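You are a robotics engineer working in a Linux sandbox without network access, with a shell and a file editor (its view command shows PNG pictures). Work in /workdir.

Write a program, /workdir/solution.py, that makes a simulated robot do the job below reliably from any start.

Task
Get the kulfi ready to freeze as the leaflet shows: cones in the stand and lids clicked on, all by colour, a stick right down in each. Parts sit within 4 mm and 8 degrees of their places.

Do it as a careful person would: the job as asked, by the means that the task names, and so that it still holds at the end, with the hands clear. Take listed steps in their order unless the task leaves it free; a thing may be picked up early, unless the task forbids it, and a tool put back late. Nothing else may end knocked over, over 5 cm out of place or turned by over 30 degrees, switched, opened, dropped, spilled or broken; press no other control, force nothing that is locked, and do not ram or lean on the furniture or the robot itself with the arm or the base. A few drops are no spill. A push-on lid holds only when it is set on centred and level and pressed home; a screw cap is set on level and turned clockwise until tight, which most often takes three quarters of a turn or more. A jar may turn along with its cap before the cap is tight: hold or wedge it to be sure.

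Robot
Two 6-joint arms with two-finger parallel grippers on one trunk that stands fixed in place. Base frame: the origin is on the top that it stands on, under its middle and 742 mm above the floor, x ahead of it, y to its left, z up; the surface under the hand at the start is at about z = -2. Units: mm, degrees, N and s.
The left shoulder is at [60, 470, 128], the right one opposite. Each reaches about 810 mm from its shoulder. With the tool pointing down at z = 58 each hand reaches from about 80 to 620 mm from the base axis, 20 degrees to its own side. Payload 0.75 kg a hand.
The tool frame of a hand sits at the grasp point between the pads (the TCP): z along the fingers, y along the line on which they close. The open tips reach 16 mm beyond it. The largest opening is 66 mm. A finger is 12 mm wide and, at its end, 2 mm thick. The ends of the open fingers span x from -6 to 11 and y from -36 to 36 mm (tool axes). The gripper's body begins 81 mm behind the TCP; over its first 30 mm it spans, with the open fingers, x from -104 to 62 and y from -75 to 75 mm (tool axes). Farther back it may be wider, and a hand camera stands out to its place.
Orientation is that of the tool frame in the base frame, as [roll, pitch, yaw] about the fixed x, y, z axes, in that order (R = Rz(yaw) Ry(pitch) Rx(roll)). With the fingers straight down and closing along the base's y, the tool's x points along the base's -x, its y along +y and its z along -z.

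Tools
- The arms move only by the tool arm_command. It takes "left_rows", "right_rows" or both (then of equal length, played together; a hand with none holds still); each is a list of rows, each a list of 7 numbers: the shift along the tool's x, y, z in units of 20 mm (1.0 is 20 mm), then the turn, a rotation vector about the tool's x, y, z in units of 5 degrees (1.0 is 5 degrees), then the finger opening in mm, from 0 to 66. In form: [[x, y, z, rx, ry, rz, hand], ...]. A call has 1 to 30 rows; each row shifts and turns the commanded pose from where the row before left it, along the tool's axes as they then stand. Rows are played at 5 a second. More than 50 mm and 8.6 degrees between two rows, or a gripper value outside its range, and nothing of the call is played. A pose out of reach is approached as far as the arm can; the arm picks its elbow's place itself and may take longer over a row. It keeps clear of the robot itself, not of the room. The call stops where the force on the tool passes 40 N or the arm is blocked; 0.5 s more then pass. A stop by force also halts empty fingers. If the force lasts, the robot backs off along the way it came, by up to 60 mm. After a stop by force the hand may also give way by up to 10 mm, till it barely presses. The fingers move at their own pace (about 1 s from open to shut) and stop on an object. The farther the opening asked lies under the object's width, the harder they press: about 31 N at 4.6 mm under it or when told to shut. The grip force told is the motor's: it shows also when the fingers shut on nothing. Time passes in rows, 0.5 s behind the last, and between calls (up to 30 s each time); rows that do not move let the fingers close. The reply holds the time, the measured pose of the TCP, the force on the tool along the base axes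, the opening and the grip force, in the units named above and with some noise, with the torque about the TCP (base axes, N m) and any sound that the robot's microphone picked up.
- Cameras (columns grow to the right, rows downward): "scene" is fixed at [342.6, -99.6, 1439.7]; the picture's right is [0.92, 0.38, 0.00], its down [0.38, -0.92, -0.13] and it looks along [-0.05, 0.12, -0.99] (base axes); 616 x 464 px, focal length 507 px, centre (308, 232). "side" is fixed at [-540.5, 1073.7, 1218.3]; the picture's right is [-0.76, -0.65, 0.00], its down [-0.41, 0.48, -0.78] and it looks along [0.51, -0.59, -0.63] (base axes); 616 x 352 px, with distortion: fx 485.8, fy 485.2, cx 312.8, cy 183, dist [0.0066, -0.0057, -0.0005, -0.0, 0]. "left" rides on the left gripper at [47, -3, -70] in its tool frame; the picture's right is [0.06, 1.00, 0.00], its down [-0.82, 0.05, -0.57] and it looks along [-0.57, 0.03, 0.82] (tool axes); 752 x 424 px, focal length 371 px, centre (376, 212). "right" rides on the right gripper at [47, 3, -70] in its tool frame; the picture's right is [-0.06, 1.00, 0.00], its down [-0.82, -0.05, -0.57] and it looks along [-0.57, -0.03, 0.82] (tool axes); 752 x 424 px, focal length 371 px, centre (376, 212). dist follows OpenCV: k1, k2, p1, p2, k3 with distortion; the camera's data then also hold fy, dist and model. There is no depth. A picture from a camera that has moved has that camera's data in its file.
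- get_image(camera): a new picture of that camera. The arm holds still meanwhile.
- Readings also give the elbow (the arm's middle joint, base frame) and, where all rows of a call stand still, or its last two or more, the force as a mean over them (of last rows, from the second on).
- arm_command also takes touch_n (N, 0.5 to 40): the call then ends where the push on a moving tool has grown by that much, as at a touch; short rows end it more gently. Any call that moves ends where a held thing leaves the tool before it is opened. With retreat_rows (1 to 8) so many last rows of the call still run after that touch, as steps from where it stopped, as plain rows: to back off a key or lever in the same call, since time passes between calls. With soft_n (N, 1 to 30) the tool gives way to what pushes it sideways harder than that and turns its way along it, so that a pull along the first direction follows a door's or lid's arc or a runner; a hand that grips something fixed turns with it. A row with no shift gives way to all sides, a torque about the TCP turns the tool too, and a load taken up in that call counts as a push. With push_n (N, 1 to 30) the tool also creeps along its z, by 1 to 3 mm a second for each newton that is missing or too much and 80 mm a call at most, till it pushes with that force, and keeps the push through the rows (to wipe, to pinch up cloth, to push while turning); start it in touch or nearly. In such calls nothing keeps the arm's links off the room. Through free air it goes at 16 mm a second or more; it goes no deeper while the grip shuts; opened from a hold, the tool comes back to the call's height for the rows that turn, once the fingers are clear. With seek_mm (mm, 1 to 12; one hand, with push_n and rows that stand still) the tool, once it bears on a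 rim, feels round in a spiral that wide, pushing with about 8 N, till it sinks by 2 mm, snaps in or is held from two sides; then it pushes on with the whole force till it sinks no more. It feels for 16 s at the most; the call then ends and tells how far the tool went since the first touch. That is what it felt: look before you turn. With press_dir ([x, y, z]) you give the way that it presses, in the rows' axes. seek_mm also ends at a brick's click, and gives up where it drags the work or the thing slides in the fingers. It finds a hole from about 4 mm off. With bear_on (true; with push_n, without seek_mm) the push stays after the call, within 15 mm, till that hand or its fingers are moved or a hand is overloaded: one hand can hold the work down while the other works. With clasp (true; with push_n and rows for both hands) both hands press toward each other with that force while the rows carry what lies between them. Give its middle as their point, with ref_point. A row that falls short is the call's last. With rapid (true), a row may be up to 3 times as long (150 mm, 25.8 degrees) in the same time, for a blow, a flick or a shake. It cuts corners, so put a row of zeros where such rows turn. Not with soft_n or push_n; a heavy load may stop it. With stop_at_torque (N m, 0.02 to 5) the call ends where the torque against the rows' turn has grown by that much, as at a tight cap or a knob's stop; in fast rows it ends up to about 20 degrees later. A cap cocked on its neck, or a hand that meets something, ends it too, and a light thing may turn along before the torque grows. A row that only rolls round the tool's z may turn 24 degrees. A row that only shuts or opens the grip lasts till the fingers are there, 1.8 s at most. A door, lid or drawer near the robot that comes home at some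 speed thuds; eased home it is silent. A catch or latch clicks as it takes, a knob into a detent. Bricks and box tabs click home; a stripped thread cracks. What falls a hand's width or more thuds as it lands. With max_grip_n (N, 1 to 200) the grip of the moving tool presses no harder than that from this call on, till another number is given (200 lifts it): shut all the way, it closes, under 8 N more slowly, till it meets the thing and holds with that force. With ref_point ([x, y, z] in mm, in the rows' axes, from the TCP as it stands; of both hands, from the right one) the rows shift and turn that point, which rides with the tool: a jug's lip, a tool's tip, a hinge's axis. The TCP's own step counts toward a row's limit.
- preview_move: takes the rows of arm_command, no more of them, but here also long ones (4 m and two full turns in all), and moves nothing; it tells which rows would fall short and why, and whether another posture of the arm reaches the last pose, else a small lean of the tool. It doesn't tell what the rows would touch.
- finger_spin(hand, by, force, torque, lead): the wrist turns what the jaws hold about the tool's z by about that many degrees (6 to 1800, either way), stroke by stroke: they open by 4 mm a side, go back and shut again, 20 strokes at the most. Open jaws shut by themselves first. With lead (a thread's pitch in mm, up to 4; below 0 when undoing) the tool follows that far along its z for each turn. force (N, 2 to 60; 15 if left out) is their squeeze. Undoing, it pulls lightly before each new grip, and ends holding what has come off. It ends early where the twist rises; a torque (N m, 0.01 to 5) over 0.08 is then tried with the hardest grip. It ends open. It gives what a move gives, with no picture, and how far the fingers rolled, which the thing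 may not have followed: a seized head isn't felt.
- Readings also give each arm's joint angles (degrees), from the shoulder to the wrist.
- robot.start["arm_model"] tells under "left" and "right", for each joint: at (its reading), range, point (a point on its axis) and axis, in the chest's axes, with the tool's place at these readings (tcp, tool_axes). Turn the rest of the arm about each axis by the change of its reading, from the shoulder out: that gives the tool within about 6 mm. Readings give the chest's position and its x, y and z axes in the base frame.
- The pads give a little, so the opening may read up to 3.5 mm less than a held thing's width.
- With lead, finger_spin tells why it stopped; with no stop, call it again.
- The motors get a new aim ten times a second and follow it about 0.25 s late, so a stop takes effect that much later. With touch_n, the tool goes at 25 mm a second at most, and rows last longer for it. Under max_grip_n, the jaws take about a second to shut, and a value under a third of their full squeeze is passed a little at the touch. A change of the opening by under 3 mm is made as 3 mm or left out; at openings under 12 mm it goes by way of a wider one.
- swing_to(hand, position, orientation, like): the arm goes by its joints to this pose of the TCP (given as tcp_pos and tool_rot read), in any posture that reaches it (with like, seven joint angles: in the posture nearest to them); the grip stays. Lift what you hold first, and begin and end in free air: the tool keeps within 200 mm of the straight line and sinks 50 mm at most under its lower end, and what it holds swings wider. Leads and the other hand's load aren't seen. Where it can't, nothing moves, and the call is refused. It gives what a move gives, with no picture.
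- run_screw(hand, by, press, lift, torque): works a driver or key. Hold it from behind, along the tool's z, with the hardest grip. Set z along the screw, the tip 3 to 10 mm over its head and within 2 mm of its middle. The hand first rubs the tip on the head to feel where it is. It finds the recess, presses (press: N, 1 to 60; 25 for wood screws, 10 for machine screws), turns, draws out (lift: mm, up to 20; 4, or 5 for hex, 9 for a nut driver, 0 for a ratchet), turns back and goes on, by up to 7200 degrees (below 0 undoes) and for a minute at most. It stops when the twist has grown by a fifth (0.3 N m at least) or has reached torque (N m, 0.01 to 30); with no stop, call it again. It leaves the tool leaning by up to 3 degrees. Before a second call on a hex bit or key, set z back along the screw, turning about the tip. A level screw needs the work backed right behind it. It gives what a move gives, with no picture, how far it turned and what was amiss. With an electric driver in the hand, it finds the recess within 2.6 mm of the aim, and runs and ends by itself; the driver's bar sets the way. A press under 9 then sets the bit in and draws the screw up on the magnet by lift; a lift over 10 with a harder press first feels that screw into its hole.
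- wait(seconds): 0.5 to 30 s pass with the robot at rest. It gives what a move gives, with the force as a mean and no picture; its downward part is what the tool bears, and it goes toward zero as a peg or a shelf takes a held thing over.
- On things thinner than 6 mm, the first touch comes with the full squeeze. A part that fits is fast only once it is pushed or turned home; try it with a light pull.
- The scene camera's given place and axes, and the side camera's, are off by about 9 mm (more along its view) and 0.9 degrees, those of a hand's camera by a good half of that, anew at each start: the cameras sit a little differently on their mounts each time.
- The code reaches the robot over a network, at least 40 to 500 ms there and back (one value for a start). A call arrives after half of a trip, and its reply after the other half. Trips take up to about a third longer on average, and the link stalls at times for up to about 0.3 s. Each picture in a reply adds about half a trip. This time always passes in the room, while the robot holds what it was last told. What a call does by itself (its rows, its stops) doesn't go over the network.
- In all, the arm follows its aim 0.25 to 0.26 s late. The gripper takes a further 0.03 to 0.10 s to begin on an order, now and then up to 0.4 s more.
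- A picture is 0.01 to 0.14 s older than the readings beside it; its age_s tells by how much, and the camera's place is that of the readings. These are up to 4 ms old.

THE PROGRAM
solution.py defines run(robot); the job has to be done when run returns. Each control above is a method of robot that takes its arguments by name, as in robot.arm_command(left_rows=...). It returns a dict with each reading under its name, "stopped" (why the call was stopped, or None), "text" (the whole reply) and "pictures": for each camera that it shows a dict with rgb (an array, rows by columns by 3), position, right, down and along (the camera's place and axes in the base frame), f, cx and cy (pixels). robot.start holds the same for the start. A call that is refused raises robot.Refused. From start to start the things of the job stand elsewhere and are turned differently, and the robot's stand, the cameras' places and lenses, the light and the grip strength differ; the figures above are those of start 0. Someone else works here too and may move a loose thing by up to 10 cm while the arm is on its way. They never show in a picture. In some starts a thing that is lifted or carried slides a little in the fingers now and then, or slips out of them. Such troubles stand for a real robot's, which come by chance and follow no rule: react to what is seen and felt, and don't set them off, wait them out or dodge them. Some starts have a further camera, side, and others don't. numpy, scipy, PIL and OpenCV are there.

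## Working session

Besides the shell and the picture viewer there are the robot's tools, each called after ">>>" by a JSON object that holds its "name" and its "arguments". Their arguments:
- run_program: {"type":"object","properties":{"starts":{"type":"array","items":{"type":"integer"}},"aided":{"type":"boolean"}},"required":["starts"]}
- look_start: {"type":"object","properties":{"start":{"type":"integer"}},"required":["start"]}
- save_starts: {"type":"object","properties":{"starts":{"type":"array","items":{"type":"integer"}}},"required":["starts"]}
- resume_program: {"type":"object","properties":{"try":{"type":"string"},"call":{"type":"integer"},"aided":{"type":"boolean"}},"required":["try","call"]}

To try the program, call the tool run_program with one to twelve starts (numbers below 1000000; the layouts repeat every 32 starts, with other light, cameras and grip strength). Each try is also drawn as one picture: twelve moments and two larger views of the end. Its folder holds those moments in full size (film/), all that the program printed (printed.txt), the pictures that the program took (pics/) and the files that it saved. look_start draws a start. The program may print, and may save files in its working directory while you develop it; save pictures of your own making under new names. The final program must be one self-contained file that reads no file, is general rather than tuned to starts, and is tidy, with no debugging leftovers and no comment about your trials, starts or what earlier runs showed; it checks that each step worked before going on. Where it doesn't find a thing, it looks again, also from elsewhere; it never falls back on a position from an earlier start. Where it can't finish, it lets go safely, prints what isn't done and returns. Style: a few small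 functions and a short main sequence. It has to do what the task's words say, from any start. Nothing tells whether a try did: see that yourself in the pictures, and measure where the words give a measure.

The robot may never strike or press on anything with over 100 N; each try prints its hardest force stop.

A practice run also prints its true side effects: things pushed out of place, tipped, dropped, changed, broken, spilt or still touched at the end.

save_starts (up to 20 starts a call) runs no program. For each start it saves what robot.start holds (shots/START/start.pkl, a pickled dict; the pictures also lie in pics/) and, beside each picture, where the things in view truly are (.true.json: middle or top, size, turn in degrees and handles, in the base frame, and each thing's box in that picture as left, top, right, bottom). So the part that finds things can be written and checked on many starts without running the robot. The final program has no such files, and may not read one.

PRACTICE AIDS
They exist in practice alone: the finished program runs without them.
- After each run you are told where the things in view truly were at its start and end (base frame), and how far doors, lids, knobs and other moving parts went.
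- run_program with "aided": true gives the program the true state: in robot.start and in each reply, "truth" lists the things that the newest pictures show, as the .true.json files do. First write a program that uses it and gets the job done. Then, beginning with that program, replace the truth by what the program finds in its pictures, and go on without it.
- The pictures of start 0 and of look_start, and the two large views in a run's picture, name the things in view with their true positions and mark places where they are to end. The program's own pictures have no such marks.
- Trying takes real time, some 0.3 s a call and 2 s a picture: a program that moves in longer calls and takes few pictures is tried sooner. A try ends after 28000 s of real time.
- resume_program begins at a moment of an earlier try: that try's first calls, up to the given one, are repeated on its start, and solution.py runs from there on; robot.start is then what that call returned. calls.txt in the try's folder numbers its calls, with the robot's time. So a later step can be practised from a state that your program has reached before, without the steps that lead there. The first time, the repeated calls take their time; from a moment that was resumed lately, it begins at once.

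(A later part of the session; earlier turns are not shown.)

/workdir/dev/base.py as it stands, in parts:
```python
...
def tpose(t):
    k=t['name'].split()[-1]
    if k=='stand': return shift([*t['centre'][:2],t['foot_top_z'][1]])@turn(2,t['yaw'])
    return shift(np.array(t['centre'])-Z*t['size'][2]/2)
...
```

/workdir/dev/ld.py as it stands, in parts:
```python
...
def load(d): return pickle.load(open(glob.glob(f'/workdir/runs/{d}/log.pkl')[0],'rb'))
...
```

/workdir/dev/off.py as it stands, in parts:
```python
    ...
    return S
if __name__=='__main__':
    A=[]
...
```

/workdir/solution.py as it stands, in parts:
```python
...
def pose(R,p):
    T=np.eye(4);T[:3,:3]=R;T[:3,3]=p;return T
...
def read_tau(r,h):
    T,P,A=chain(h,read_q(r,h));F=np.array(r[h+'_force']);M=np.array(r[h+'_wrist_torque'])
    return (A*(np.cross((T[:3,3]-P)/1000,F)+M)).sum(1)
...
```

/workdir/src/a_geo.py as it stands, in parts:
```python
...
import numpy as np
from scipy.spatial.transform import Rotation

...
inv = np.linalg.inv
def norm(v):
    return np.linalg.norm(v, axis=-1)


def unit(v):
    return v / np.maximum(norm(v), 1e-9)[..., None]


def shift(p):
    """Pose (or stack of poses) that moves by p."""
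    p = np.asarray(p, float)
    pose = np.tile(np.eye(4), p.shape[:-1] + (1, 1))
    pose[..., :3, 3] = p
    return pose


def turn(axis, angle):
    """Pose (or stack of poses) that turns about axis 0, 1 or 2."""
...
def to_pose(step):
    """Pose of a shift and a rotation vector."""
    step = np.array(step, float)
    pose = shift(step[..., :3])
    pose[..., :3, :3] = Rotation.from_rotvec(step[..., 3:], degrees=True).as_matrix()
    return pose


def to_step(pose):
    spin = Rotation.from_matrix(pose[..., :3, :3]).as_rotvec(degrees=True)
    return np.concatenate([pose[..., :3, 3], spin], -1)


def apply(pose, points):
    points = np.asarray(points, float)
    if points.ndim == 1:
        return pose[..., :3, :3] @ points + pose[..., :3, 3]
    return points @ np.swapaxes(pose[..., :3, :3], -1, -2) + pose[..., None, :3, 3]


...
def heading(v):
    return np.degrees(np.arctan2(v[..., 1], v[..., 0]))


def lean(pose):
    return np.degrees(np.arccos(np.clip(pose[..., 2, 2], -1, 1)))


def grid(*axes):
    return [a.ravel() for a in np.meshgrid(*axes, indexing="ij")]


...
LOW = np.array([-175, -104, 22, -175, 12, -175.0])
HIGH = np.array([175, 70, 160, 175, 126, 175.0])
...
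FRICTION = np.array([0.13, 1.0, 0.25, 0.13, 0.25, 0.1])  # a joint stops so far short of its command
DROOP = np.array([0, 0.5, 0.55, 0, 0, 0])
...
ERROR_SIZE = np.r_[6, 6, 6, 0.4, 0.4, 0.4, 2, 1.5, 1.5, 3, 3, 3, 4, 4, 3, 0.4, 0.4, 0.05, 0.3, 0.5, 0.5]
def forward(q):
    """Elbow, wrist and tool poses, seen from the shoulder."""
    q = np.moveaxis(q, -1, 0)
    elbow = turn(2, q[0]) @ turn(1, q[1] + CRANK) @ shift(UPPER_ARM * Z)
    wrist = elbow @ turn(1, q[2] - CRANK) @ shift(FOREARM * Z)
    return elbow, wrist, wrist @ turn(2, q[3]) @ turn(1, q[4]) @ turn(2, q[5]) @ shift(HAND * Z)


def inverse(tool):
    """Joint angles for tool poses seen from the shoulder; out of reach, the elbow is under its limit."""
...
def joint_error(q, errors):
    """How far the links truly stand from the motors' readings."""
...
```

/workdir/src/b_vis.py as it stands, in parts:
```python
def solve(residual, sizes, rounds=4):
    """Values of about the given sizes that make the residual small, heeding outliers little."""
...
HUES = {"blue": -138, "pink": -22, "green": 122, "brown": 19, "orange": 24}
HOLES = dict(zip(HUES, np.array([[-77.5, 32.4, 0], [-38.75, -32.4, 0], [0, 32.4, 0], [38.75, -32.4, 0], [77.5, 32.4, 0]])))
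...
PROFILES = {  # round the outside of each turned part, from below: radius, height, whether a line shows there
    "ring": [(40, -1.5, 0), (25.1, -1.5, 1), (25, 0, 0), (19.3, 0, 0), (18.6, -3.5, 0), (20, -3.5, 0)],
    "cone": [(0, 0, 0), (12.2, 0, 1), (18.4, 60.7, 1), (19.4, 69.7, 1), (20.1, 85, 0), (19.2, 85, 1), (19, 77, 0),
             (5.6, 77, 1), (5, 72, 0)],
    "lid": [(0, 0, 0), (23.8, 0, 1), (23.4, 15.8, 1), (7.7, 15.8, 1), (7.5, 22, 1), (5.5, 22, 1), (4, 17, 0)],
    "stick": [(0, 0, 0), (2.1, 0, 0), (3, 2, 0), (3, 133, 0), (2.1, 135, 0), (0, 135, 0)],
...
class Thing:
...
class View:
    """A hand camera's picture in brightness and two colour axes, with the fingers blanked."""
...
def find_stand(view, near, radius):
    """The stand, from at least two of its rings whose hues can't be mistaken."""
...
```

View /tmp/m.png

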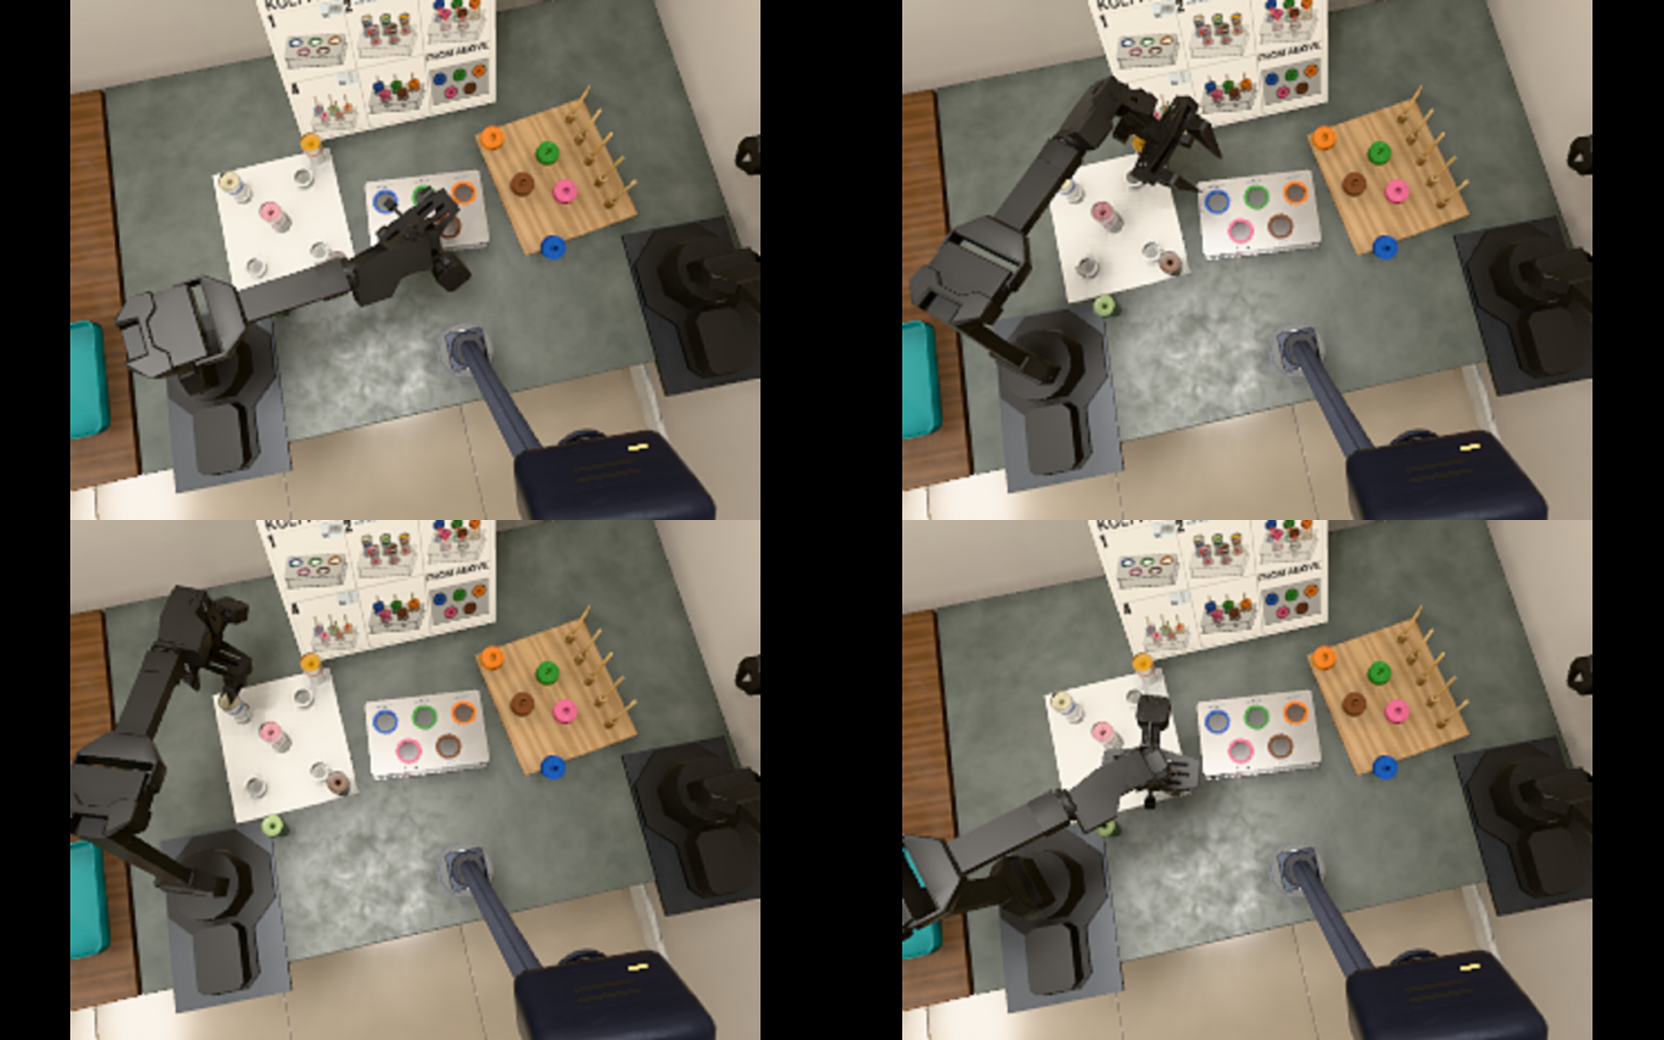

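```bash
cd /workdir; cat > src/c_arm.py <<'E'


# ---------------------------------------------------------------- keeping clear

BLOCKED = 1000  # the cost of a posture that can't be taken
BODY = np.array([[x, y, -101, 20] for x, y in [(0, -55), (0, -30), (0, 0), (0, 30), (0, 55), (30, 0)]]
                + [[x, y, -100, 22] for x in (-32, -58, -84) for y in (-10, 10)]
                + [[51, 0, -77, 15], [-60, 0, -130, 35], [0, 0, -140, 42], [0, 0, -200, 42]], float)


def hand_balls(opening):
    """Balls (x, y, z, radius) in the tool frame that fill the hand, the fingertips first."""
    finger = [(3, 1, 13, 3), (3, 3, 5, 4.5), (3, 5, -5, 6), (3, 8, -18, 9), (2, 12, -36, 13), (0, 17, -62, 19)]
    return np.r_[[[a * x, b * (opening / 2 + y), z, r] for x, y, z, r in finger for a in (-1, 1) for b in (-1, 1)], BODY]


def bulk(kind):
    """Radius and height of a part."""
    return np.max(PROFILES[kind][1:], 0)[:2]


def outside(*excess):
    """Signed distance from a box, given how far a point lies beyond each pair of its faces."""
    return norm(np.maximum(np.stack(excess, -1), 0)) + np.minimum(np.max(excess, 0), 0)


class Room:
    """What is known of the work place."""

    def __init__(self):
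        self.stand, self.things, self.surveyed = None, [], False

    @property
    def table(self):
        return self.stand.pose[2, 3] - STAND_SIZE[2] if self.stand else 0

    def parts_gap(self, points, ignore=()):
        gap = np.full(points.shape[:-1], 300.0) if self.surveyed else points[..., 2] - 135
        for thing in self.things:
            if thing not in ignore:
                local, (radius, height) = apply(inv(thing.pose), points), bulk(thing.kind)
                gap = np.minimum(gap, outside(norm(local[..., :2]) - radius, np.abs(local[..., 2] - height / 2) - height / 2))
        if self.stand and self.stand not in ignore:
            local = apply(shift(STAND_SIZE * Z / 2) @ inv(self.stand.pose), points)
            gap = np.minimum(gap, outside(*np.moveaxis(np.abs(local) - STAND_SIZE / 2, -1, 0)))
        return gap

    def gap(self, balls, ignore):
        """Free space round each ball. The leaflet stands somewhere behind a slope, which therefore counts softly."""
        x, y, z, r = np.moveaxis(balls, -1, 0)
        table = z - self.table + np.where(r > 14, -12, 12)
        pole, wall = np.hypot(x, y) - 50, y + 565
        feet = np.minimum(outside(np.hypot(x - 60, np.abs(y) - 470) - 75, z - 150), outside(x - 150, 372 - np.abs(y), z - 15))
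        leaflet = outside(0.88 * (490 - x) + 0.47 * z, np.abs(y) - 240, z - 290) - r
        hard = np.min([self.parts_gap(balls[..., :3], ignore), table, pole, wall, feet], 0) - r
        return np.minimum(hard, np.maximum(leaflet, leaflet / 5 + 12))


# ---------------------------------------------------------------- moving an arm

PARK = np.array([0, -50, 115, 0, 100, 0.0])
OPEN = 66.0


class Trouble(Exception):
    """A step went wrong in a way that a fresh look and a new try may mend."""


class Arm:
    def __init__(self, robot, hand, room):
        self.robot, self.hand, self.room, self.other = robot, hand, room, None
        self.side = 1 if hand == "left" else -1
        self.shoulder = np.array([60, 470 * self.side, 128.0])
        self.errors, self.opening, self.held, self.hold = np.zeros(len(ERROR_SIZE)), OPEN, None, None
        self.note(robot.start)
        self.aim = self.q - DROOP
        picture = robot.start["pictures"][hand]
        camera = shift(picture["position"])
        camera[:3, :3] = np.c_[picture["right"], picture["down"], picture["along"]]
        self.mount = to_pose(to_step(inv(self.tool) @ camera))

    def note(self, reply):
        self.reply, self.width = reply, reply[self.hand + "_grip_width"]
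        roll, pitch, yaw = reply[self.hand + "_tool_rot"]
        self.q = inverse(shift(reply[self.hand + "_tcp_pos"] - self.shoulder) @ turn(2, yaw) @ turn(1, pitch) @ turn(0, roll))
        if self.held:
            self.held.pose = self.tool @ self.hold

    def links(self, q, errors=None):
        """Where elbow, wrist and tool truly are at these joint readings."""
        errors = self.errors if errors is None else errors
        foot = shift(self.shoulder) @ to_pose(np.r_[errors[12:17], 0])
        return [foot @ pose for pose in forward(q + joint_error(q, errors))]

    def joints(self, tool):
        q = inverse(inv(shift(self.shoulder) @ to_pose(np.r_[self.errors[12:17], 0])) @ tool)
        return q - joint_error(q - joint_error(q, self.errors), self.errors)

    @property
    def tool(self):
        return self.links(self.q)[2]

    @property
    def lens(self):
        return self.mount @ to_pose(self.errors[:6])

    def balls(self, q, opening):
        elbow, wrist, tool = self.links(q)
        hand = hand_balls(opening)
        if self.held:
            radius, height = bulk(self.held.kind)
            size = min(radius, 8)
            spin, z = grid(np.arange(0, 360, 60 if radius > size else 360), np.linspace(size, height - size, int(height / 18) + 1))
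            hand = np.r_[hand, np.c_[apply(self.hold, turn(2, spin)[:, :3, 0] * (radius - size) + np.outer(z, Z)), 0 * z + size]]
        forearm = np.linspace(elbow[..., :3, 3], wrist[..., :3, 3], 6, False, axis=-2)
        centres, radii = np.concatenate([apply(tool, hand[:, :3]), forearm], -2), np.r_[hand[:, 3], 55, 50, 35, 35, 35, 35]
        return np.concatenate([centres, np.broadcast_to(radii[:, None], centres[..., :1].shape)], -1)

    def clearance(self, q, opening=None, ignore=()):
        balls = self.balls(q, self.width if opening is None else opening)
        gap = self.room.gap(balls, [self.held, *ignore])
        others = self.other.balls(self.other.q, self.other.width)
        apart = (cdist(balls.reshape(-1, 4)[:, :3], others[:, :3]) - others[:, 3]).min(1).reshape(gap.shape)
        folded = norm(forward(q)[1][..., :2, 3]) - 160
        return np.minimum(np.minimum(gap, apart - balls[..., 3] - 15).min(-1), folded)

    def cost(self, q, opening=None, ignore=()):
        """How awkward postures are: near joint limits, near obstacles, or twisted."""
        margin = np.minimum(q - LOW, HIGH - q).min(-1)
        cost, able = np.full(len(q), 3.0 * BLOCKED), margin > 0
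        if able.any():
            gap = self.clearance(q[able], opening, ignore)
            cost[able] = (BLOCKED * (gap < 0) + 120 * np.exp(-np.maximum(gap, -10) / 7)
                          + 20 * np.exp(-margin[able] / 8) + np.abs(q[able, 3]) / 8)
        return cost

    def play(self, path, still=1, **options):
        """Follow joint readings, commanding each joint beyond its friction."""
        path = np.reshape(path, (-1, 6))
        ways = np.clip(np.diff(np.r_[[self.q], path], axis=0) / 0.06, -1, 1)
        aims = np.r_[[self.aim], path - DROOP + FRICTION * ways]
        self.send(np.r_[aims, aims[[-1] * still]], **options)

    def send(self, aims, **options):
        poses = forward(aims)[2]
        rows = np.c_[to_step(inv(poses[:-1]) @ poses[1:]) / [20, 20, 20, 5, 5, 5], np.full(len(aims) - 1, self.opening)]
        for first in range(0, len(rows), 30):
            self.note(self.robot.arm_command(**{self.hand + "_rows": rows[first:first + 30].round(5).tolist()}, **options))
            self.aim = aims[:first + 31][-1]
            if self.reply["stopped"]:
                self.aim = self.q.copy()
                raise Trouble(f"the {self.hand} arm was stopped: {self.reply['stopped']}")
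        self.aim = self.q - DROOP + np.clip(self.aim - self.q + DROOP, -1.5 * FRICTION, 1.5 * FRICTION)

    def grip(self, opening, **options):
        self.opening = opening
        self.play([], 2, **options)

    def slide(self, tool, pace=10, **options):
        """Move the tool straight to a pose."""
        step = to_step(inv(self.tool) @ tool)
        count = int(max(norm(step[:3]) / pace, norm(step[3:]) / 4)) + 1
        path = self.joints(self.tool @ to_pose(np.outer(np.arange(1, count + 1) / count, step)))
        self.play(np.clip(path, LOW - 4, HIGH), **options)

    def route(self, goal):
        """A short, clear way through joint space."""
        random, share = np.random.default_rng(0), np.linspace(0, 1, 41)[:, None]
        best = -np.inf, None
        for spread in (0, 3, 6, 10, 15, 20, 30):
            count = 16 if spread else 1
            bends = random.normal([0, -1, -0.3, 0, 1, 0], [0.4, 0.6, 0.8, 0.5, 0.8, 0.8], (2, count, 1, 6)) * spread
            paths = (self.q + share * (goal - self.q) + bends[0] * np.minimum(share / 0.15, (1 - share) / 0.85)
                     + bends[1] * np.minimum(share / 0.85, (1 - share) / 0.15))
            paths = np.clip(paths, np.minimum(LOW, self.q), np.maximum(HIGH, self.q))
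            gap, places = self.clearance(paths), forward(paths)[2][..., :3, 3]
            need = np.minimum(*(gap[:, [end]] - 3 + 0.15 * norm(places - places[:, [end]]) for end in (0, -1)))
            spare = np.minimum((gap - np.minimum(need, 25)).min(1), 0) - norm(np.diff(places, axis=1)).sum(1) / 1e4
            best = max(best, (spare.max(), paths[spare.argmax()]), key=lambda entry: entry[0])
            if best[0] > -1:
                break
        if best[0] < -20:
            raise Trouble(f"the {self.hand} arm finds no clear way")
        return best[1]

    def travel(self, goal):
        path = self.route(goal)
        poses = forward(path)[2]
        steps = to_step(inv(poses[:-1]) @ poses[1:])
        rows = np.r_[0, np.cumsum(np.maximum(norm(steps[:, :3]) / 28, norm(steps[:, 3:]) / 6))]
        marks = np.linspace(0, rows[-1], int(rows[-1]) + 2)[1:]
        marks = np.r_[marks[0] / 3, marks[:-1], rows[-1] - marks[0] / 3, rows[-1]]
        self.play(np.transpose([np.interp(marks, rows, joint) for joint in path.T]))

    def look(self):
        picture = self.robot.get_image(camera=self.hand)["pictures"][self.hand]
        return View(picture, self.tool @ self.lens, self.tool, self.width)

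    def viewpoints(self, target, distance, way, slant, roll):
        """Postures that show the target above the fingers, from that compass way, slant and roll."""
        eye = shift(target) @ turn(2, way) @ turn(1, slant) @ shift(np.multiply.outer(distance, Z))
        return self.joints(eye @ turn(2, roll) @ turn(0, 180) @ turn(1, 22) @ shift(-self.lens[:3, 3]))

    def go_best(self, q, cost):
        cost = cost + self.cost(q) + norm(q - self.q) / 20
        if cost.min() >= BLOCKED:
            raise Trouble(f"the {self.hand} arm has no room there")
        self.travel(q[cost.argmin()])

    def look_at(self, target, distance, slant=30, way=None):
        """A view of the target from about that slant, and from about that compass way if one is given."""
        ways, slants, rolls = grid(np.arange(0, 360, 15), slant + np.array([-12, 0, 12]), np.arange(-180, 180, 30))
        astray = 0 if way is None else np.abs((ways - way + 180) % 360 - 180) / 2
        self.go_best(self.viewpoints(target, distance, ways, slants, rolls), astray + np.abs(slants - slant) / 2 + np.abs(rolls) / 15)
        return self.look()


# ---------------------------------------------------------------- learning the arms' errors

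def spot_stand(arm):
    for x, y in [(330, -40), (330, 60), (330, -140), (240, -40), (420, -40), (330, 0)]:
        stand = find_stand(arm.look_at([x, y, 50], 340), np.array([x, y, 50.0]), 130)
        if stand:
            return stand
    raise Trouble("the stand isn't to be seen")


def fit_errors(arm, sightings, stand, freedom):
    """Set the arm's errors so that its sightings of the stand agree; gives the stand's pose and each one's miss."""
    q, seen = map(np.array, zip(*sightings))

    def misses(x):
        return to_step(inv(stand @ to_pose(np.r_[x[-4:-1], 0, 0, x[-1]])) @ arm.links(q, x[:-4])[2] @ arm.mount @ to_pose(x[:6]) @ seen)

    x = solve(lambda x: (misses(x) / [0.5, 0.5, 0.5, 0.25, 0.25, 0.12]).ravel(), np.r_[ERROR_SIZE, freedom], 12)
    arm.errors = x[:-4]
    return stand @ to_pose(np.r_[x[-4:-1], 0, 0, x[-1]]), misses(x)


def calibrate(arm, freedom):
    """Look at the stand from all round, to learn where the hand and its camera truly are."""
    random, sightings, stand = np.random.default_rng(1), [], arm.room.stand
    for twist in np.linspace(-165, 165, 12):
        q = arm.viewpoints(stand.pose[:3, 3], *random.uniform([200, 0, 10, 0], [330, 360, 50, 360], (300, 4)).T)
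        alike = sum(25 * np.exp(-norm(q[:, :5] - old[:5]) / 25) for old, _ in sightings)
        arm.go_best(q, np.abs(q[:, 5] - twist) + alike - np.abs(q[:, 3]) / 8)
        view = arm.look()
        seen = find_stand(view, stand.pose[:3, 3], 70)
        if seen:
            sightings.append((arm.q, inv(view.camera) @ seen.pose))
    stand.pose, misses = fit_errors(arm, sightings, stand.pose, freedom)
    return sightings, misses
E
sed -i 's/^from scipy.spatial.transform/from scipy.spatial.distance import cdist\nfrom scipy.spatial.transform/' src/a_geo.py
cat > dev/hook.py <<'E'


# ======== development hooks
import pickle, time, traceback
np.set_printoptions(precision=2,suppress=True,linewidth=220)
LOG=[];TRUTH={}
class Rec:
    def __init__(s,robot): s.r=robot;s.start=robot.start;s.Refused=robot.Refused;s.n=0;s.truth=robot.start.get('truth');s.clock=0;s.up(robot.start)
    def up(s,r):
        s.clock=r.get('clock',s.clock)
        if r.get('truth'):
            s.truth=r['truth']
            for t in r['truth']: TRUTH[t['name']]=t
    def __getattr__(s,name):
        def f(**kw):
            r=getattr(s.r,name)(**kw);s.n+=1;s.up(r)
            LOG.append(dict(n=s.n,name=name,kw=kw,r={k:v for k,v in r.items() if k!='pictures'}))
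            return r
        return f
def say(*a): print(f'[{ROBOT.n} {ROBOT.clock:.0f}s]',*a)
_look=Arm.look
def look(self,*a,**k):
    v=_look(self,*a,**k);v.n=ROBOT.n
    LOG[-1].update(h=self.hand,camera=v.camera,tool=self.tool,opening=self.width,q=self.q,f=v.f,jpg=cv2.imencode('.png',v.rgb)[1],other=(self.other.tool,self.other.width),
        things=[(t.kind,t.colour,t.pose.copy()) for t in self.room.things],stand=self.room.stand and self.room.stand.pose.copy(),where=[f.name for f in traceback.extract_stack()[-5:-1]])
    return v
Arm.look=look
_send=Arm.send
def send(self,aims,*a,**k):
    q0=self.q;i=len(LOG)
    try: return _send(self,aims,*a,**k)
    finally:
        if len(LOG)>i: LOG[-1].update(h=self.hand,q0=q0,aims=aims,q=self.q,tool=self.tool,where=[f.name for f in traceback.extract_stack()[-5:-1]])
Arm.send=send
_fit=fit
FITS=[]
def fit(thing,views,*a,**k):
    t=_fit(thing,views,*a,**k);FITS.append(([getattr(v,'n',0) for v in views],t.kind,t.colour,t.pose.copy(),t.support,thing.pose.copy()));return t
_run=run
def run(robot):
    global ROBOT
    ROBOT=Rec(robot);t0=time.time()
    try: _run(ROBOT)
    except Exception: print(traceback.format_exc()[-900:])
    finally:
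        pickle.dump((LOG,FITS),open('log.pkl','wb'));say('cpu',round(time.process_time()),'real',round(time.time()-t0))
E
cat > dev/x1.py <<'E'
def run(robot):
    room=Room();L,R=Arm(robot,'left',room),Arm(robot,'right',room);L.other,R.other=R,L
    R.travel(PARK)
    room.stand=spot_stand(L)
    S={}
    for a,fr in((L,[40,40,20,8]),(R,[0,0,0,0])):
        s,m=calibrate(a,fr);S[a.hand]=(s,a.mount)
        say(len(s),np.abs(m).mean(0),np.abs(m).max(0),to_step(room.stand.pose),TRUTH['kulfi stand']['centre'],TRUTH['kulfi stand']['yaw'])
        rng=np.random.default_rng(0)
        for k in range(6):
            for _ in range(200):
                T=shift([rng.uniform(200,430),a.side*rng.uniform(-100,400),175])@turn(2,rng.uniform(0,360))@turn(1,180+rng.uniform(-30,30))
                if a.cost(a.joints(np.array([T,shift(30*Z)@T]))).max()<30: break
            a.travel(a.joints(shift(30*Z)@T));a.slide(T);E=[a.tool[:3,3]-T[:3,3]]
            for i in range(4): a.slide(T);E.append(a.tool[:3,3]-T[:3,3])
            print(*np.round(E,1))
        a.travel(PARK)
    pickle.dump((S,room.stand.pose),open('cal.pkl','wb'))
E
cat > mk.sh <<'E'
#!/bin/bash
# mk.sh [experiment] : development build; mk.sh final : clean build
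cd /workdir
if [ "$1" = final ]; then cat src/*.py > solution.py; else cat src/*.py $1 dev/hook.py > solution.py; fi
python -c "import solution" && wc -l solution.py
E
chmod +x mk.sh; ./mk.sh dev/x1.py
```

```text
632 solution.py
```

>>> {"name": "run_program", "arguments": {"starts": [0,3,7], "aided": true}}

```text
start 0: the program ran to its end; ended at 7 s after 3 calls; force stops 0; side effects: none; picture: runs/009_start0/film.png
truly, at the start (base frame, mm): kulfi stand middle [319.0, -7.0, 25.0], turned -84.0 degrees; blue kulfi cone middle [463.0, 427.0, 50.0], turned 85.0 degrees; kulfi stick middle [224.0, -359.0, 75.0], turned -98.0 degrees; green kulfi cone middle [269.0, 401.0, 50.0], turned -96.0 degrees; kulfi stick middle [273.0, -366.0, 75.0], turned -98.0 degrees; orange kulfi cone middle [458.0, 214.0, 50.0], turned -154.0 degrees; kulfi stick middle [323.0, -373.0, 75.0], turned -98.0 degrees; pink kulfi cone middle [317.0, 357.0, 50.0], turned -177.0 degrees; kulfi stick middle [372.0, -380.0, 75.0], turned -98.0 degrees; brown kulfi cone middle [213.0, 168.0, 15.0], turned 6.0 degrees; blue kulfi lid middle [225.0, -242.0, 19.0], turned 168.0 degrees; green kulfi lid middle [378.0, -305.0, 19.0], turned -98.0 degrees; orange kulfi lid middle [491.0, -279.0, 16.0], turned 83.0 degrees; pink kulfi lid middle [289.0, -292.0, 19.0], turned -98.0 degrees; brown kulfi lid middle [344.0, -224.0, 19.0], turned -98.0 degrees; lid board middle [333.0, -299.0, 19.0], turned -98.0 degrees
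truly, at the end (base frame, mm): kulfi stand middle [319.0, -7.0, 25.0], turned -84.0 degrees; blue kulfi cone middle [463.0, 427.0, 50.0], turned 85.0 degrees; kulfi stick middle [224.0, -359.0, 75.0], turned -98.0 degrees; green kulfi cone middle [269.0, 401.0, 50.0], turned -96.0 degrees; kulfi stick middle [273.0, -366.0, 75.0], turned -98.0 degrees; orange kulfi cone middle [458.0, 214.0, 50.0], turned -154.0 degrees; kulfi stick middle [323.0, -373.0, 75.0], turned -98.0 degrees; pink kulfi cone middle [317.0, 357.0, 50.0], turned -177.0 degrees; kulfi stick middle [372.0, -380.0, 75.0], turned -98.0 degrees; brown kulfi cone middle [213.0, 168.0, 15.0], turned 6.0 degrees; kulfi stick middle [422.0, -387.0, 75.0], turned -98.0 degrees; blue kulfi lid middle [225.0, -242.0, 19.0], turned 168.0 degrees; green kulfi lid middle [378.0, -305.0, 19.0], turned -98.0 degrees; orange kulfi lid middle [491.0, -279.0, 16.0], turned 83.0 degrees; pink kulfi lid middle [289.0, -292.0, 19.0], turned -98.0 degrees; brown kulfi lid middle [344.0, -224.0, 19.0], turned -98.0 degrees
n.py", line 572, in run
    room.stand=spot_stand(L)
               ~~~~~~~~~~^^^
  File "solution.py", line 538, in spot_stand
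    stand = find_stand(arm.look_at([x, y, 50], 340), np.array([x, y, 50.0]), 130)
  File "solution.py", line 306, in find_stand
    for ring in search("ring", colour, [view], [shift(near[2] * Z)], near, radius + 90)[:1] if ring.support > 0.45]
                ~~~~~~^^^^^^^^^^^^^^^^^^^^^^^^^^^^^^^^^^^^^^^^^^^^^^^^^^^^^^^^^^^^^^^^^
  File "solution.py", line 298, in search
    rough = [thing for thing in sorted(rough, key=lambda thing: -thing.support)[:15] if has_hue(paint(thing, views), colour)]
                                                                                                ~~~~~^^^^^^^^^^^^^^
  File "solution.py", line 279, in paint
    (r0, z0), (r1, z1) = PROFILES[thing.kind][2:4]
    ^^^^^^^^
ValueError: too many values to unpack (expected 2)

[3 7s] cpu 0 real 7

start 3: the program ran to its end; ended at 7 s after 3 calls; force stops 0; side effects: none; picture: runs/009_start3/film.png
truly, at the start (base frame, mm): kulfi stand middle [345.0, -22.0, 17.0], turned -107.0 degrees; blue kulfi cone middle [485.0, 367.0, 7.0], turned -52.0 degrees; kulfi stick middle [270.0, -412.0, 68.0], turned -84.0 degrees; green kulfi cone middle [192.0, 379.0, 43.0], turned -110.0 degrees; kulfi stick middle [320.0, -407.0, 68.0], turned -84.0 degrees; orange kulfi cone middle [398.0, 162.0, 43.0], turned -107.0 degrees; kulfi stick middle [369.0, -402.0, 68.0], turned -84.0 degrees; pink kulfi cone middle [311.0, 275.0, 43.0], turned -84.0 degrees; kulfi stick middle [419.0, -397.0, 68.0], turned -84.0 degrees; brown kulfi cone middle [250.0, 168.0, 43.0], turned -46.0 degrees; kulfi stick middle [469.0, -392.0, 68.0], turned -84.0 degrees; blue kulfi lid middle [244.0, -256.0, 11.0], turned -25.0 degrees; green kulfi lid middle [407.0, -323.0, 11.0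], turned -84.0 degrees; orange kulfi lid middle [460.0, -220.0, 11.0], turned -115.0 degrees; pink kulfi lid middle [317.0, -332.0, 11.0], turned -84.0 degrees; brown kulfi lid middle [354.0, -223.0, 11.0], turned 129.0 degrees
truly, at the end (base frame, mm): kulfi stand middle [345.0, -22.0, 17.0], turned -107.0 degrees; blue kulfi cone middle [485.0, 367.0, 7.0], turned -52.0 degrees; kulfi stick middle [270.0, -412.0, 68.0], turned -84.0 degrees; green kulfi cone middle [192.0, 379.0, 43.0], turned -110.0 degrees; kulfi stick middle [320.0, -407.0, 68.0], turned -84.0 degrees; orange kulfi cone middle [398.0, 162.0, 43.0], turned -107.0 degrees; kulfi stick middle [369.0, -402.0, 68.0], turned -84.0 degrees; pink kulfi cone middle [311.0, 275.0, 43.0], turned -84.0 degrees; kulfi stick middle [419.0, -397.0, 68.0], turned -84.0 degrees; brown kulfi cone middle [250.0, 168.0, 43.0], turned -46.0 degrees; kulfi stick middle [469.0, -392.0, 68.0], turned -84.0 degrees; blue kulfi lid middle [244.0, -256.0, 11.0], turned -25.0 degrees; green kulfi lid middle [407.0, -323.0, 11.0], turned -84.0 degrees; orange kulfi lid middle [460.0, -220.0, 11.0], turned -115.0 degrees; pink kulfi lid middle [317.0, -332.0, 11.0], turned -84.0 degrees; brown kulfi lid middle [354.0, -223.0, 11.0], turned 129.0 degrees
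n.py", line 572, in run
    room.stand=spot_stand(L)
               ~~~~~~~~~~^^^
  File "solution.py", line 538, in spot_stand
    stand = find_stand(arm.look_at([x, y, 50], 340), np.array([x, y, 50.0]), 130)
  File "solution.py", line 306, in find_stand
    for ring in search("ring", colour, [view], [shift(near[2] * Z)], near, radius + 90)[:1] if ring.support > 0.45]
                ~~~~~~^^^^^^^^^^^^^^^^^^^^^^^^^^^^^^^^^^^^^^^^^^^^^^^^^^^^^^^^^^^^^^^^^
  File "solution.py", line 298, in search
    rough = [thing for thing in sorted(rough, key=lambda thing: -thing.support)[:15] if has_hue(paint(thing, views), colour)]
                                                                                                ~~~~~^^^^^^^^^^^^^^
  File "solution.py", line 279, in paint
    (r0, z0), (r1, z1) = PROFILES[thing.kind][2:4]
    ^^^^^^^^
ValueError: too many values to unpack (expected 2)

[3 6s] cpu 0 real 7

start 7: the program ran to its end; ended at 6 s after 3 calls; force stops 0; side effects: none; picture: runs/009_start7/film.png
truly, at the start (base frame, mm): kulfi stand middle [297.0, -58.0, 17.0], turned -138.0 degrees; blue kulfi cone middle [502.0, 357.0, 7.0], turned -99.0 degrees; kulfi stick middle [260.0, -415.0, 68.0], turned -90.0 degrees; green kulfi cone middle [224.0, 408.0, 7.0], turned 179.0 degrees; kulfi stick middle [310.0, -415.0, 68.0], turned -90.0 degrees; orange kulfi cone middle [465.0, 116.0, 7.0], turned -163.0 degrees; kulfi stick middle [360.0, -415.0, 68.0], turned -90.0 degrees; pink kulfi cone middle [314.0, 320.0, 43.0], turned 94.0 degrees; kulfi stick middle [410.0, -415.0, 68.0], turned -90.0 degrees; brown kulfi cone middle [270.0, 184.0, 43.0], turned -78.0 degrees; kulfi stick middle [460.0, -415.0, 68.0], turned -90.0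 degrees; blue kulfi lid middle [184.0, -300.0, 2.0], turned 162.0 degrees; green kulfi lid middle [405.0, -340.0, 12.0], turned -90.0 degrees; orange kulfi lid middle [451.0, -265.0, 12.0], turned -90.0 degrees; pink kulfi lid middle [317.0, -373.0, 12.0], turned -92.0 degrees; brown kulfi lid middle [353.0, -270.0, 12.0], turned 158.0 degrees
truly, at the end (base frame, mm): kulfi stand middle [297.0, -58.0, 17.0], turned -138.0 degrees; blue kulfi cone middle [502.0, 357.0, 7.0], turned -99.0 degrees; kulfi stick middle [260.0, -415.0, 68.0], turned -90.0 degrees; green kulfi cone middle [224.0, 408.0, 7.0], turned 179.0 degrees; kulfi stick middle [310.0, -415.0, 68.0], turned -90.0 degrees; orange kulfi cone middle [465.0, 116.0, 7.0], turned -163.0 degrees; kulfi stick middle [360.0, -415.0, 68.0], turned -90.0 degrees; pink kulfi cone middle [314.0, 320.0, 43.0], turned 94.0 degrees; kulfi stick middle [410.0, -415.0, 68.0], turned -90.0 degrees; brown kulfi cone middle [270.0, 184.0, 43.0], turned -78.0 degrees; kulfi stick middle [460.0, -415.0, 68.0], turned -90.0 degrees; blue kulfi lid middle [184.0, -300.0, 2.0], turned 162.0 degrees; green kulfi lid middle [405.0, -340.0, 12.0], turned -90.0 degrees; orange kulfi lid middle [451.0, -265.0, 12.0], turned -90.0 degrees; pink kulfi lid middle [317.0, -373.0, 12.0], turned -92.0 degrees; brown kulfi lid middle [353.0, -270.0, 12.0], turned 158.0 degrees
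n.py", line 572, in run
    room.stand=spot_stand(L)
               ~~~~~~~~~~^^^
  File "solution.py", line 538, in spot_stand
    stand = find_stand(arm.look_at([x, y, 50], 340), np.array([x, y, 50.0]), 130)
  File "solution.py", line 306, in find_stand
    for ring in search("ring", colour, [view], [shift(near[2] * Z)], near, radius + 90)[:1] if ring.support > 0.45]
                ~~~~~~^^^^^^^^^^^^^^^^^^^^^^^^^^^^^^^^^^^^^^^^^^^^^^^^^^^^^^^^^^^^^^^^^
  File "solution.py", line 298, in search
    rough = [thing for thing in sorted(rough, key=lambda thing: -thing.support)[:15] if has_hue(paint(thing, views), colour)]
                                                                                                ~~~~~^^^^^^^^^^^^^^
  File "solution.py", line 279, in paint
    (r0, z0), (r1, z1) = PROFILES[thing.kind][2:4]
    ^^^^^^^^
ValueError: too many values to unpack (expected 2)

[3 5s] cpu 0 real 5
```

```bash
cd /workdir; sed -i 's/(r0, z0), (r1, z1) = PROFILES/(r0, z0, _), (r1, z1, _) = PROFILES/' src/b_vis.py
python - <<'E'
import json,glob,numpy as np
L={}
for d in glob.glob('shots/*'):
    T={}
    for f in glob.glob(d+'/pics/*.true.json'):
        for t in json.load(open(f))['things']: T[t['name'],tuple(t['centre'])]=t
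    L[int(d[6:])]=list(T.values())
json.dump(L,open('dev/layouts.json','w'))
print({k:len([t for t in v if 'kulfi' in t['name']]) for k,v in sorted(L.items())})
print([(t['name'],t['centre'],t['size'],t['yaw']) for k in (1,2,3) for t in L[k] if 'kulfi' not in t['name']])
E
cat > dev/mock.py <<'E'
"""crude kinematic stand-in for the simulator"""
import sys,json,pickle,os
sys.path.insert(0,'/workdir');import solution as S
from solution import *
RGB=dict(blue=(50,100,220),pink=(240,110,160),green=(60,180,65),brown=(140,80,50),orange=(245,135,55))
LAY=json.load(open('/workdir/dev/layouts.json'))
class Mock:
    class Refused(Exception): pass
    def __init__(s,n):
        rng=s.rng=np.random.default_rng(n);st=pickle.load(open(f'/workdir/shots/{n}/start.pkl','rb'));s.t=0;s.things=[];s.held={};s.C={};s.w={};s.mount={};s.worst=(99,);s.pics=0
        T=LAY[str(n)];t=[t for t in T if t['name']=='kulfi stand'][0];s.stand=shift([*t['centre'][:2],t['foot_top_z'][1]])@turn(2,t['yaw']);s.z=t['foot_top_z'][0]
        for t in T:
            k=t['name'].split()[-1]
            if k in('cone','lid'):
                c=np.array(t['centre']);az=heading(c-[370,310*np.sign(c[1]),0])+rng.uniform(-50,50)
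                s.things.append(Thing(k,t['name'].split()[0],shift(c)@turn(2,az)@turn(1,t['tilt'])@shift(-Z*t['size'][2]/2)))
        K=sorted([t for t in T if t['name']=='kulfi stick'],key=lambda t:t['centre'][0]);d=turn(2,K[0]['yaw']+90)[:3,0]
        for i in range(5):
            p=np.r_[K[0]['centre'][:2],s.z+10]+d*50*i;s.things+=[Thing('stick',None,shift(p)),Thing('sleeve',None,shift(p))]
        s.board=shift(p-d*100)@turn(2,K[0]['yaw']+90)
        for k,sg in(('cone',1),('lid',-1)):
            for c in HUES:
                while not any(t.kind==k and t.colour==c for t in s.things):
                    p=np.r_[rng.uniform(180,450),sg*rng.uniform(200,330),s.z]
                    if min(norm((t.pose[:3,3]-p)[:2]) for t in s.things)>70 and norm(p-s.stand[:3,3])>170: s.things.append(Thing(k,c,shift(p)))
        for h in('left','right'):
            r,p,y=st[h+'_tool_rot'];s.C[h]=shift(st[h+'_tcp_pos'])@turn(2,y)@turn(1,p)@turn(0,r);s.w[h]=66.;P=st['pictures'][h]
            c=shift(P['position']);c[:3,:3]=np.c_[P['right'],P['down'],P['along']];s.mount[h]=to_pose(to_step(inv(s.C[h])@c))
        s.sh={h:shift([60,470*g,128]) for h,g in(('left',1),('right',-1))}
        s.q={h:inverse(inv(s.sh[h])@s.C[h]) for h in s.C};s.C={h:s.sh[h]@forward(s.q[h]-DROOP)[2] for h in s.C}
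        s.start=dict(s.reply(),pictures=st['pictures'])
    def T(s,h): return s.sh[h]@forward(s.q[h])[2]
    def truth(s):
        return [dict(name='kulfi stand',centre=(s.stand[:3,3]-27*Z).tolist(),yaw=heading(s.stand[:3,0]),tilt=0,foot_top_z=[s.z,s.z+54])]+[dict(name=(t.colour+' ' if t.colour else '')+'kulfi '+t.kind,centre=apply(t.pose,Z*bulk(t.kind)[1]/2).round().tolist(),tilt=round(lean(t.pose)),yaw=0) for t in s.things if t.kind!='sleeve']
    def reply(s,text=''):
        r=dict(stopped=None,text=text,clock=s.t,truth=s.truth())
        for h in s.q:
            T=s.T(h);r.update({h+'_tcp_pos':T[:3,3].round(1).tolist(),h+'_tool_rot':Rotation.from_matrix(T[:3,:3]).as_euler('xyz',degrees=True).round(1).tolist(),h+'_grip_width':s.w[h],h+'_force':[0,0,0],h+'_wrist_torque':[0,0,0],h+'_grasp_force':0})
        return r
    def arm_command(s,left_rows=None,right_rows=None,**kw):
        h,rows=('left',left_rows) if left_rows else ('right',right_rows)
        if not 0<len(rows)<=30: raise s.Refused('rows')
        for r in np.array(rows,float):
            if norm(r[:3])>2.5 or norm(r[3:6])>1.72 or not 0<=r[6]<=66 or not np.isfinite(r).all(): raise s.Refused(str(r))
            s.C[h]=s.C[h]@to_pose(r[:6]*[20,20,20,5,5,5]);a=inverse(inv(s.sh[h])@s.C[h])+DROOP;s.q[h]=np.clip(s.q[h],a-FRICTION,a+FRICTION);s.t+=.2;T=s.T(h)
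            if h in s.held:
                t,g=s.held[h];t.pose=T@g
                if r[6]>s.w[h]: del s.held[h];s.drop(t)
            if h not in s.held:
                for t in s.things:
                    l=apply(inv(t.pose)@T,8*Z);R,H=bulk(t.kind)
                    if t.kind!='sleeve' and norm(l[:2])<7 and 0<l[2]<H and r[6]<2*R-2<s.w[h]: s.held[h]=t,inv(T)@t.pose;s.w[h]=2*R-2;break
                else: s.w[h]=r[6]
        s.t+=.7;return s.reply()
    def drop(s,t):
        l=apply(inv(s.stand),t.pose[:3,3]);c=min(HOLES,key=lambda c:norm((HOLES[c]-l)[:2]));d=norm((HOLES[c]-l)[:2])
        if d<dict(cone=7,lid=3,stick=5)[t.kind] and lean(t.pose)<15: t.pose=s.stand@shift(HOLES[c]+Z*getattr(S,'SEAT',dict(cone=-51,lid=22,stick=-45))[t.kind])
        else: print('MOCK drop',t.kind,t.colour,round(d,1),round(lean(t.pose)));t.pose=shift([*t.pose[:2,3],s.z]) if lean(t.pose)<20 else t.pose
    def get_image(s,camera):
        h=camera;C=s.T(h)@s.mount[h];eye=C[:3,3];im=np.full((424,752,3),(110,118,110),np.uint8);s.pics+=1
        def poly(P,col):
            l=(P-eye)@C[:3,:3]
            if l[:,2].min()>5: cv2.fillConvexPoly(big,cv2.convexHull(np.int32(((l[:,:2]/l[:,2:]*370.8+[376,212])*3-.5)*16)),[int(c) for c in col],8,4)
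        big=cv2.resize(im,None,fx=3,fy=3)
        poly(apply(s.board,[[-140,-30,0],[140,-30,0],[140,200,0],[-140,200,0]]),(215,170,115))
        F=[];plate=s.stand[2,3]-1.5
        for t in s.things+[Thing('ring',c,s.stand@shift(p)) for c,p in HOLES.items()]:
            pr=np.array(PROFILES[t.kind],float);o=turn(2,np.arange(0,361,10))[:,:3,0];e=apply(inv(t.pose),eye);inside=(np.abs(apply(inv(s.stand),t.pose[:3,3])[:2])<[115,75]).all()
            for i in range(t.kind in('ring','sleeve'),len(pr)-1):
                (r0,z0,_),(r1,z1,_)=pr[i:i+2];low=(plate+(45 if t.kind=='stick' else 0) if inside else s.z+42 if t.kind=='stick' and lean(t.pose)<9 else -99)-t.pose[2,3]
                if t.kind in('cone','stick'):
                    if max(z0,z1)<low: continue
                    if z0<low: r0,z0=np.interp(low,[z0,z1],[r0,r1]),low
                A=o*r0+Z*z0;B=o*r1+Z*z1;n=unit(unit(o[1:]+o[:-1])*(z1-z0)-Z*(r1-r0));col=np.array((225,185,115) if t.kind in('stick','sleeve') else RGB[t.colour] if t.kind!='cone' or i==2 else (200,200,200) if i<5 else (220,215,190) if t.colour=='blue' else RGB[t.colour])
                for j in np.flatnonzero(((e-A[:-1])*n).sum(1)>0):
                    P=apply(t.pose,[A[j],A[j+1],B[j+1],B[j]]);F.append((norm(apply(t.pose,Z*bulk(t.kind)[1])-eye)+300*(t.kind=='ring'),-(z1>=z0),-i,P,col*(.7+.3*(t.pose[2,:3]@n[j]))*(.7 if z1<z0 else 1)))
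        poly(apply(s.stand,[[-115,-75,-1.5],[115,-75,-1.5],[115,75,-1.5],[-115,75,-1.5]]),(190,185,180))
        for f in sorted(F,key=lambda f:(-f[0],-f[1],-f[2])): poly(*f[3:])
        for g in s.q:
            for sd in(-1,1): poly(apply(s.T(g),[[x,sd*(s.w[g]/2+y),z] for z,th in((16,2),(-40,24)) for x in(-6,6) for y in(1,th)]),(25,22,20))
        s.t+=.3;rgb=np.uint8(np.clip(cv2.resize(big,(752,424),interpolation=cv2.INTER_AREA)+s.rng.normal(0,1.5,im.shape),0,255))
        return dict(stopped=None,text='',truth=s.truth(),pictures={h:dict(rgb=rgb,f=370.8,cx=376,cy=212,position=eye,right=C[:3,0],down=C[:3,1],along=C[:3,2])})
if __name__=='__main__':
    for n in sys.argv[1:]:
        os.makedirs(f'/workdir/runs/mock_start{n}',exist_ok=True);os.chdir(f'/workdir/runs/mock_start{n}')
        m=Mock(int(n));S.run(m)
        done=sum(min(norm((apply(inv(m.stand),t.pose[:3,3])-h)[:2]) for h in HOLES.values())<1 for t in m.things)
        print('MOCK',n,'placed',done,'pics',m.pics,'t',round(m.t))
E
./mk.sh dev/x1.py; time python dev/mock.py 3
```

```text
{0: 15, 1: 16, 2: 16, 3: 16, 4: 15, 5: 16, 7: 16, 8: 16, 9: 16, 10: 15, 11: 16, 12: 16, 13: 16, 14: 16, 15: 16, 16: 16, 17: 16, 18: 16, 19: 16, 20: 16, 21: 16, 23: 16, 24: 16, 25: 15, 26: 16, 27: 16, 28: 16, 29: 16, 30: 16, 31: 16, 38: 16}
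[]
632 solution.py
eturn self.look()
           ~~~~~~~~~^^
  File "/workdir/solution.py", line 609, in look
    v=_look(self,*a,**k);v.n=ROBOT.n
  File "/workdir/solution.py", line 512, in look
    picture = self.robot.get_image(camera=self.hand)["pictures"][self.hand]
              ~~~~~~~~~~~~~~~~~~~~^^^^^^^^^^^^^^^^^^
  File "/workdir/solution.py", line 602, in f
    r=getattr(s.r,name)(**kw);s.n+=1;s.up(r)
  File "/workdir/dev/mock.py", line 76, in get_image
    P=apply(t.pose,[A[j],A[j+1],B[j+1],B[j]]);F.append((norm(apply(t.pose,Z*bulk(t.kind)[1])-eye)+300*(t.kind=='ring'),-(z1>=z0),-i,P,col*(.7+.3*(t.pose[2,:3]@n[j]))*(.7 if z1<z0 else 1)))
                                                                                                                       ^^^^^^^^^
TypeError: The numpy boolean negative, the `-` operator, is not supported, use the `~` operator or the logical_not function instead.

[2 6s] cpu 0 real 0
MOCK 3 placed 0 pics 1 t 6
real	0m0.333s
user	0m0.497s
sys	0m0.036s
```

```bash
cd /workdir; sed -i 's/-(z1>=z0)/-int(z1>=z0)/' dev/mock.py; export OMP_NUM_THREADS=1; time python dev/mock.py 3
```

```text
[28 49s] 12 [0.08 0.08 0.05 0.05 0.04 0.02] [0.16 0.19 0.14 0.14 0.12 0.06] [ 344.99  -21.96   43.62   -0.02    0.11 -106.91] [345.0, -22.0, 17.0] -107.0
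[-0.   0.   0.1] [-0.   0.   0.1] [-0.   0.   0.1] [-0.   0.   0.1] [-0.   0.   0.1]
[-0. -0. -0.] [-0. -0. -0.] [-0. -0. -0.] [-0. -0. -0.] [-0. -0. -0.]
[-0.1 -0.   0. ] [-0.1 -0.   0. ] [-0.1 -0.   0. ] [-0.1  0.1  0. ] [-0.1  0.1  0. ]
[-0.1  0.   0.1] [-0.1  0.   0.1] [-0.1  0.   0.1] [-0.1  0.   0.1] [-0.1  0.   0.1]
[ 0.   0.1 -0. ] [ 0.   0.1 -0. ] [ 0.   0.1 -0. ] [ 0.   0.1 -0. ] [ 0.   0.1 -0. ]
[-0.1  0.1 -0. ] [-0.1  0.1 -0. ] [-0.1  0.1 -0. ] [-0.1  0.1 -0. ] [-0.1  0.1 -0. ]
[92 174s] 12 [0.09 0.08 0.08 0.05 0.04 0.03] [0.19 0.13 0.21 0.13 0.11 0.06] [ 344.99  -21.96   43.62   -0.02    0.11 -106.91] [345.0, -22.0, 17.0] -107.0
[ 0.2 -0.2 -0.2] [ 0.2 -0.2 -0.2] [ 0.2 -0.2 -0.2] [ 0.2 -0.2 -0.2] [ 0.2 -0.2 -0.2]
[-0.1 -0.1 -0.1] [-0.1 -0.1 -0.1] [-0.1 -0.1 -0.1] [-0.1 -0.1 -0.1] [-0.1 -0.1 -0.1]
[-0.2 -0.1 -0. ] [-0.2 -0.1 -0. ] [-0.2 -0.1 -0. ] [-0.2 -0.1 -0. ] [-0.2 -0.1 -0. ]
[ 0.3 -0.5 -0.2] [ 0.1 -0.2 -0.2] [ 0.1 -0.2 -0.2] [ 0.1 -0.2 -0.2] [ 0.1 -0.2 -0.2]
[ 0.2  0.  -0. ] [ 0.3 -0.1 -0. ] [ 0.3 -0.1 -0. ] [ 0.3 -0.1 -0. ] [ 0.3 -0.1 -0. ]
[ 0.2 -0.2 -0.1] [ 0.2 -0.2 -0.1] [ 0.2 -0.2 -0.1] [ 0.2 -0.2 -0.1] [ 0.2 -0.2 -0.1]
[132 259s] cpu 9 real 8
MOCK 3 placed 0 pics 25 t 259
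real	0m8.743s
user	0m8.750s
sys	0m0.064s
```

```bash
cd /workdir; python - <<'E'
s=open('src/c_arm.py').read()
s=s.replace('''        if stand:
            return stand
''','''        if stand:
            return replace(stand, pose=shift(stand.pose[:3, 3]) @ turn(2, heading(stand.pose[:3, 0])))
''')
open('src/c_arm.py','w').write(s)
s=open('dev/x1.py').read()
s=s.replace('''        rng=np''','''        for x,y,w in [(220,170,None),(430,170,None),(430,360,180),(330,290,-90*a.side),(240,360,0)]: a.look_at([x,y*a.side,40],330,28,w)
        rng=np''')
open('dev/x1.py','w').write(s)
E
./mk.sh dev/x1.py; python dev/mock.py 7 | tail -2
```

```text
633 solution.py
[149 293s] cpu 11 real 10
MOCK 7 placed 0 pics 35 t 293
```

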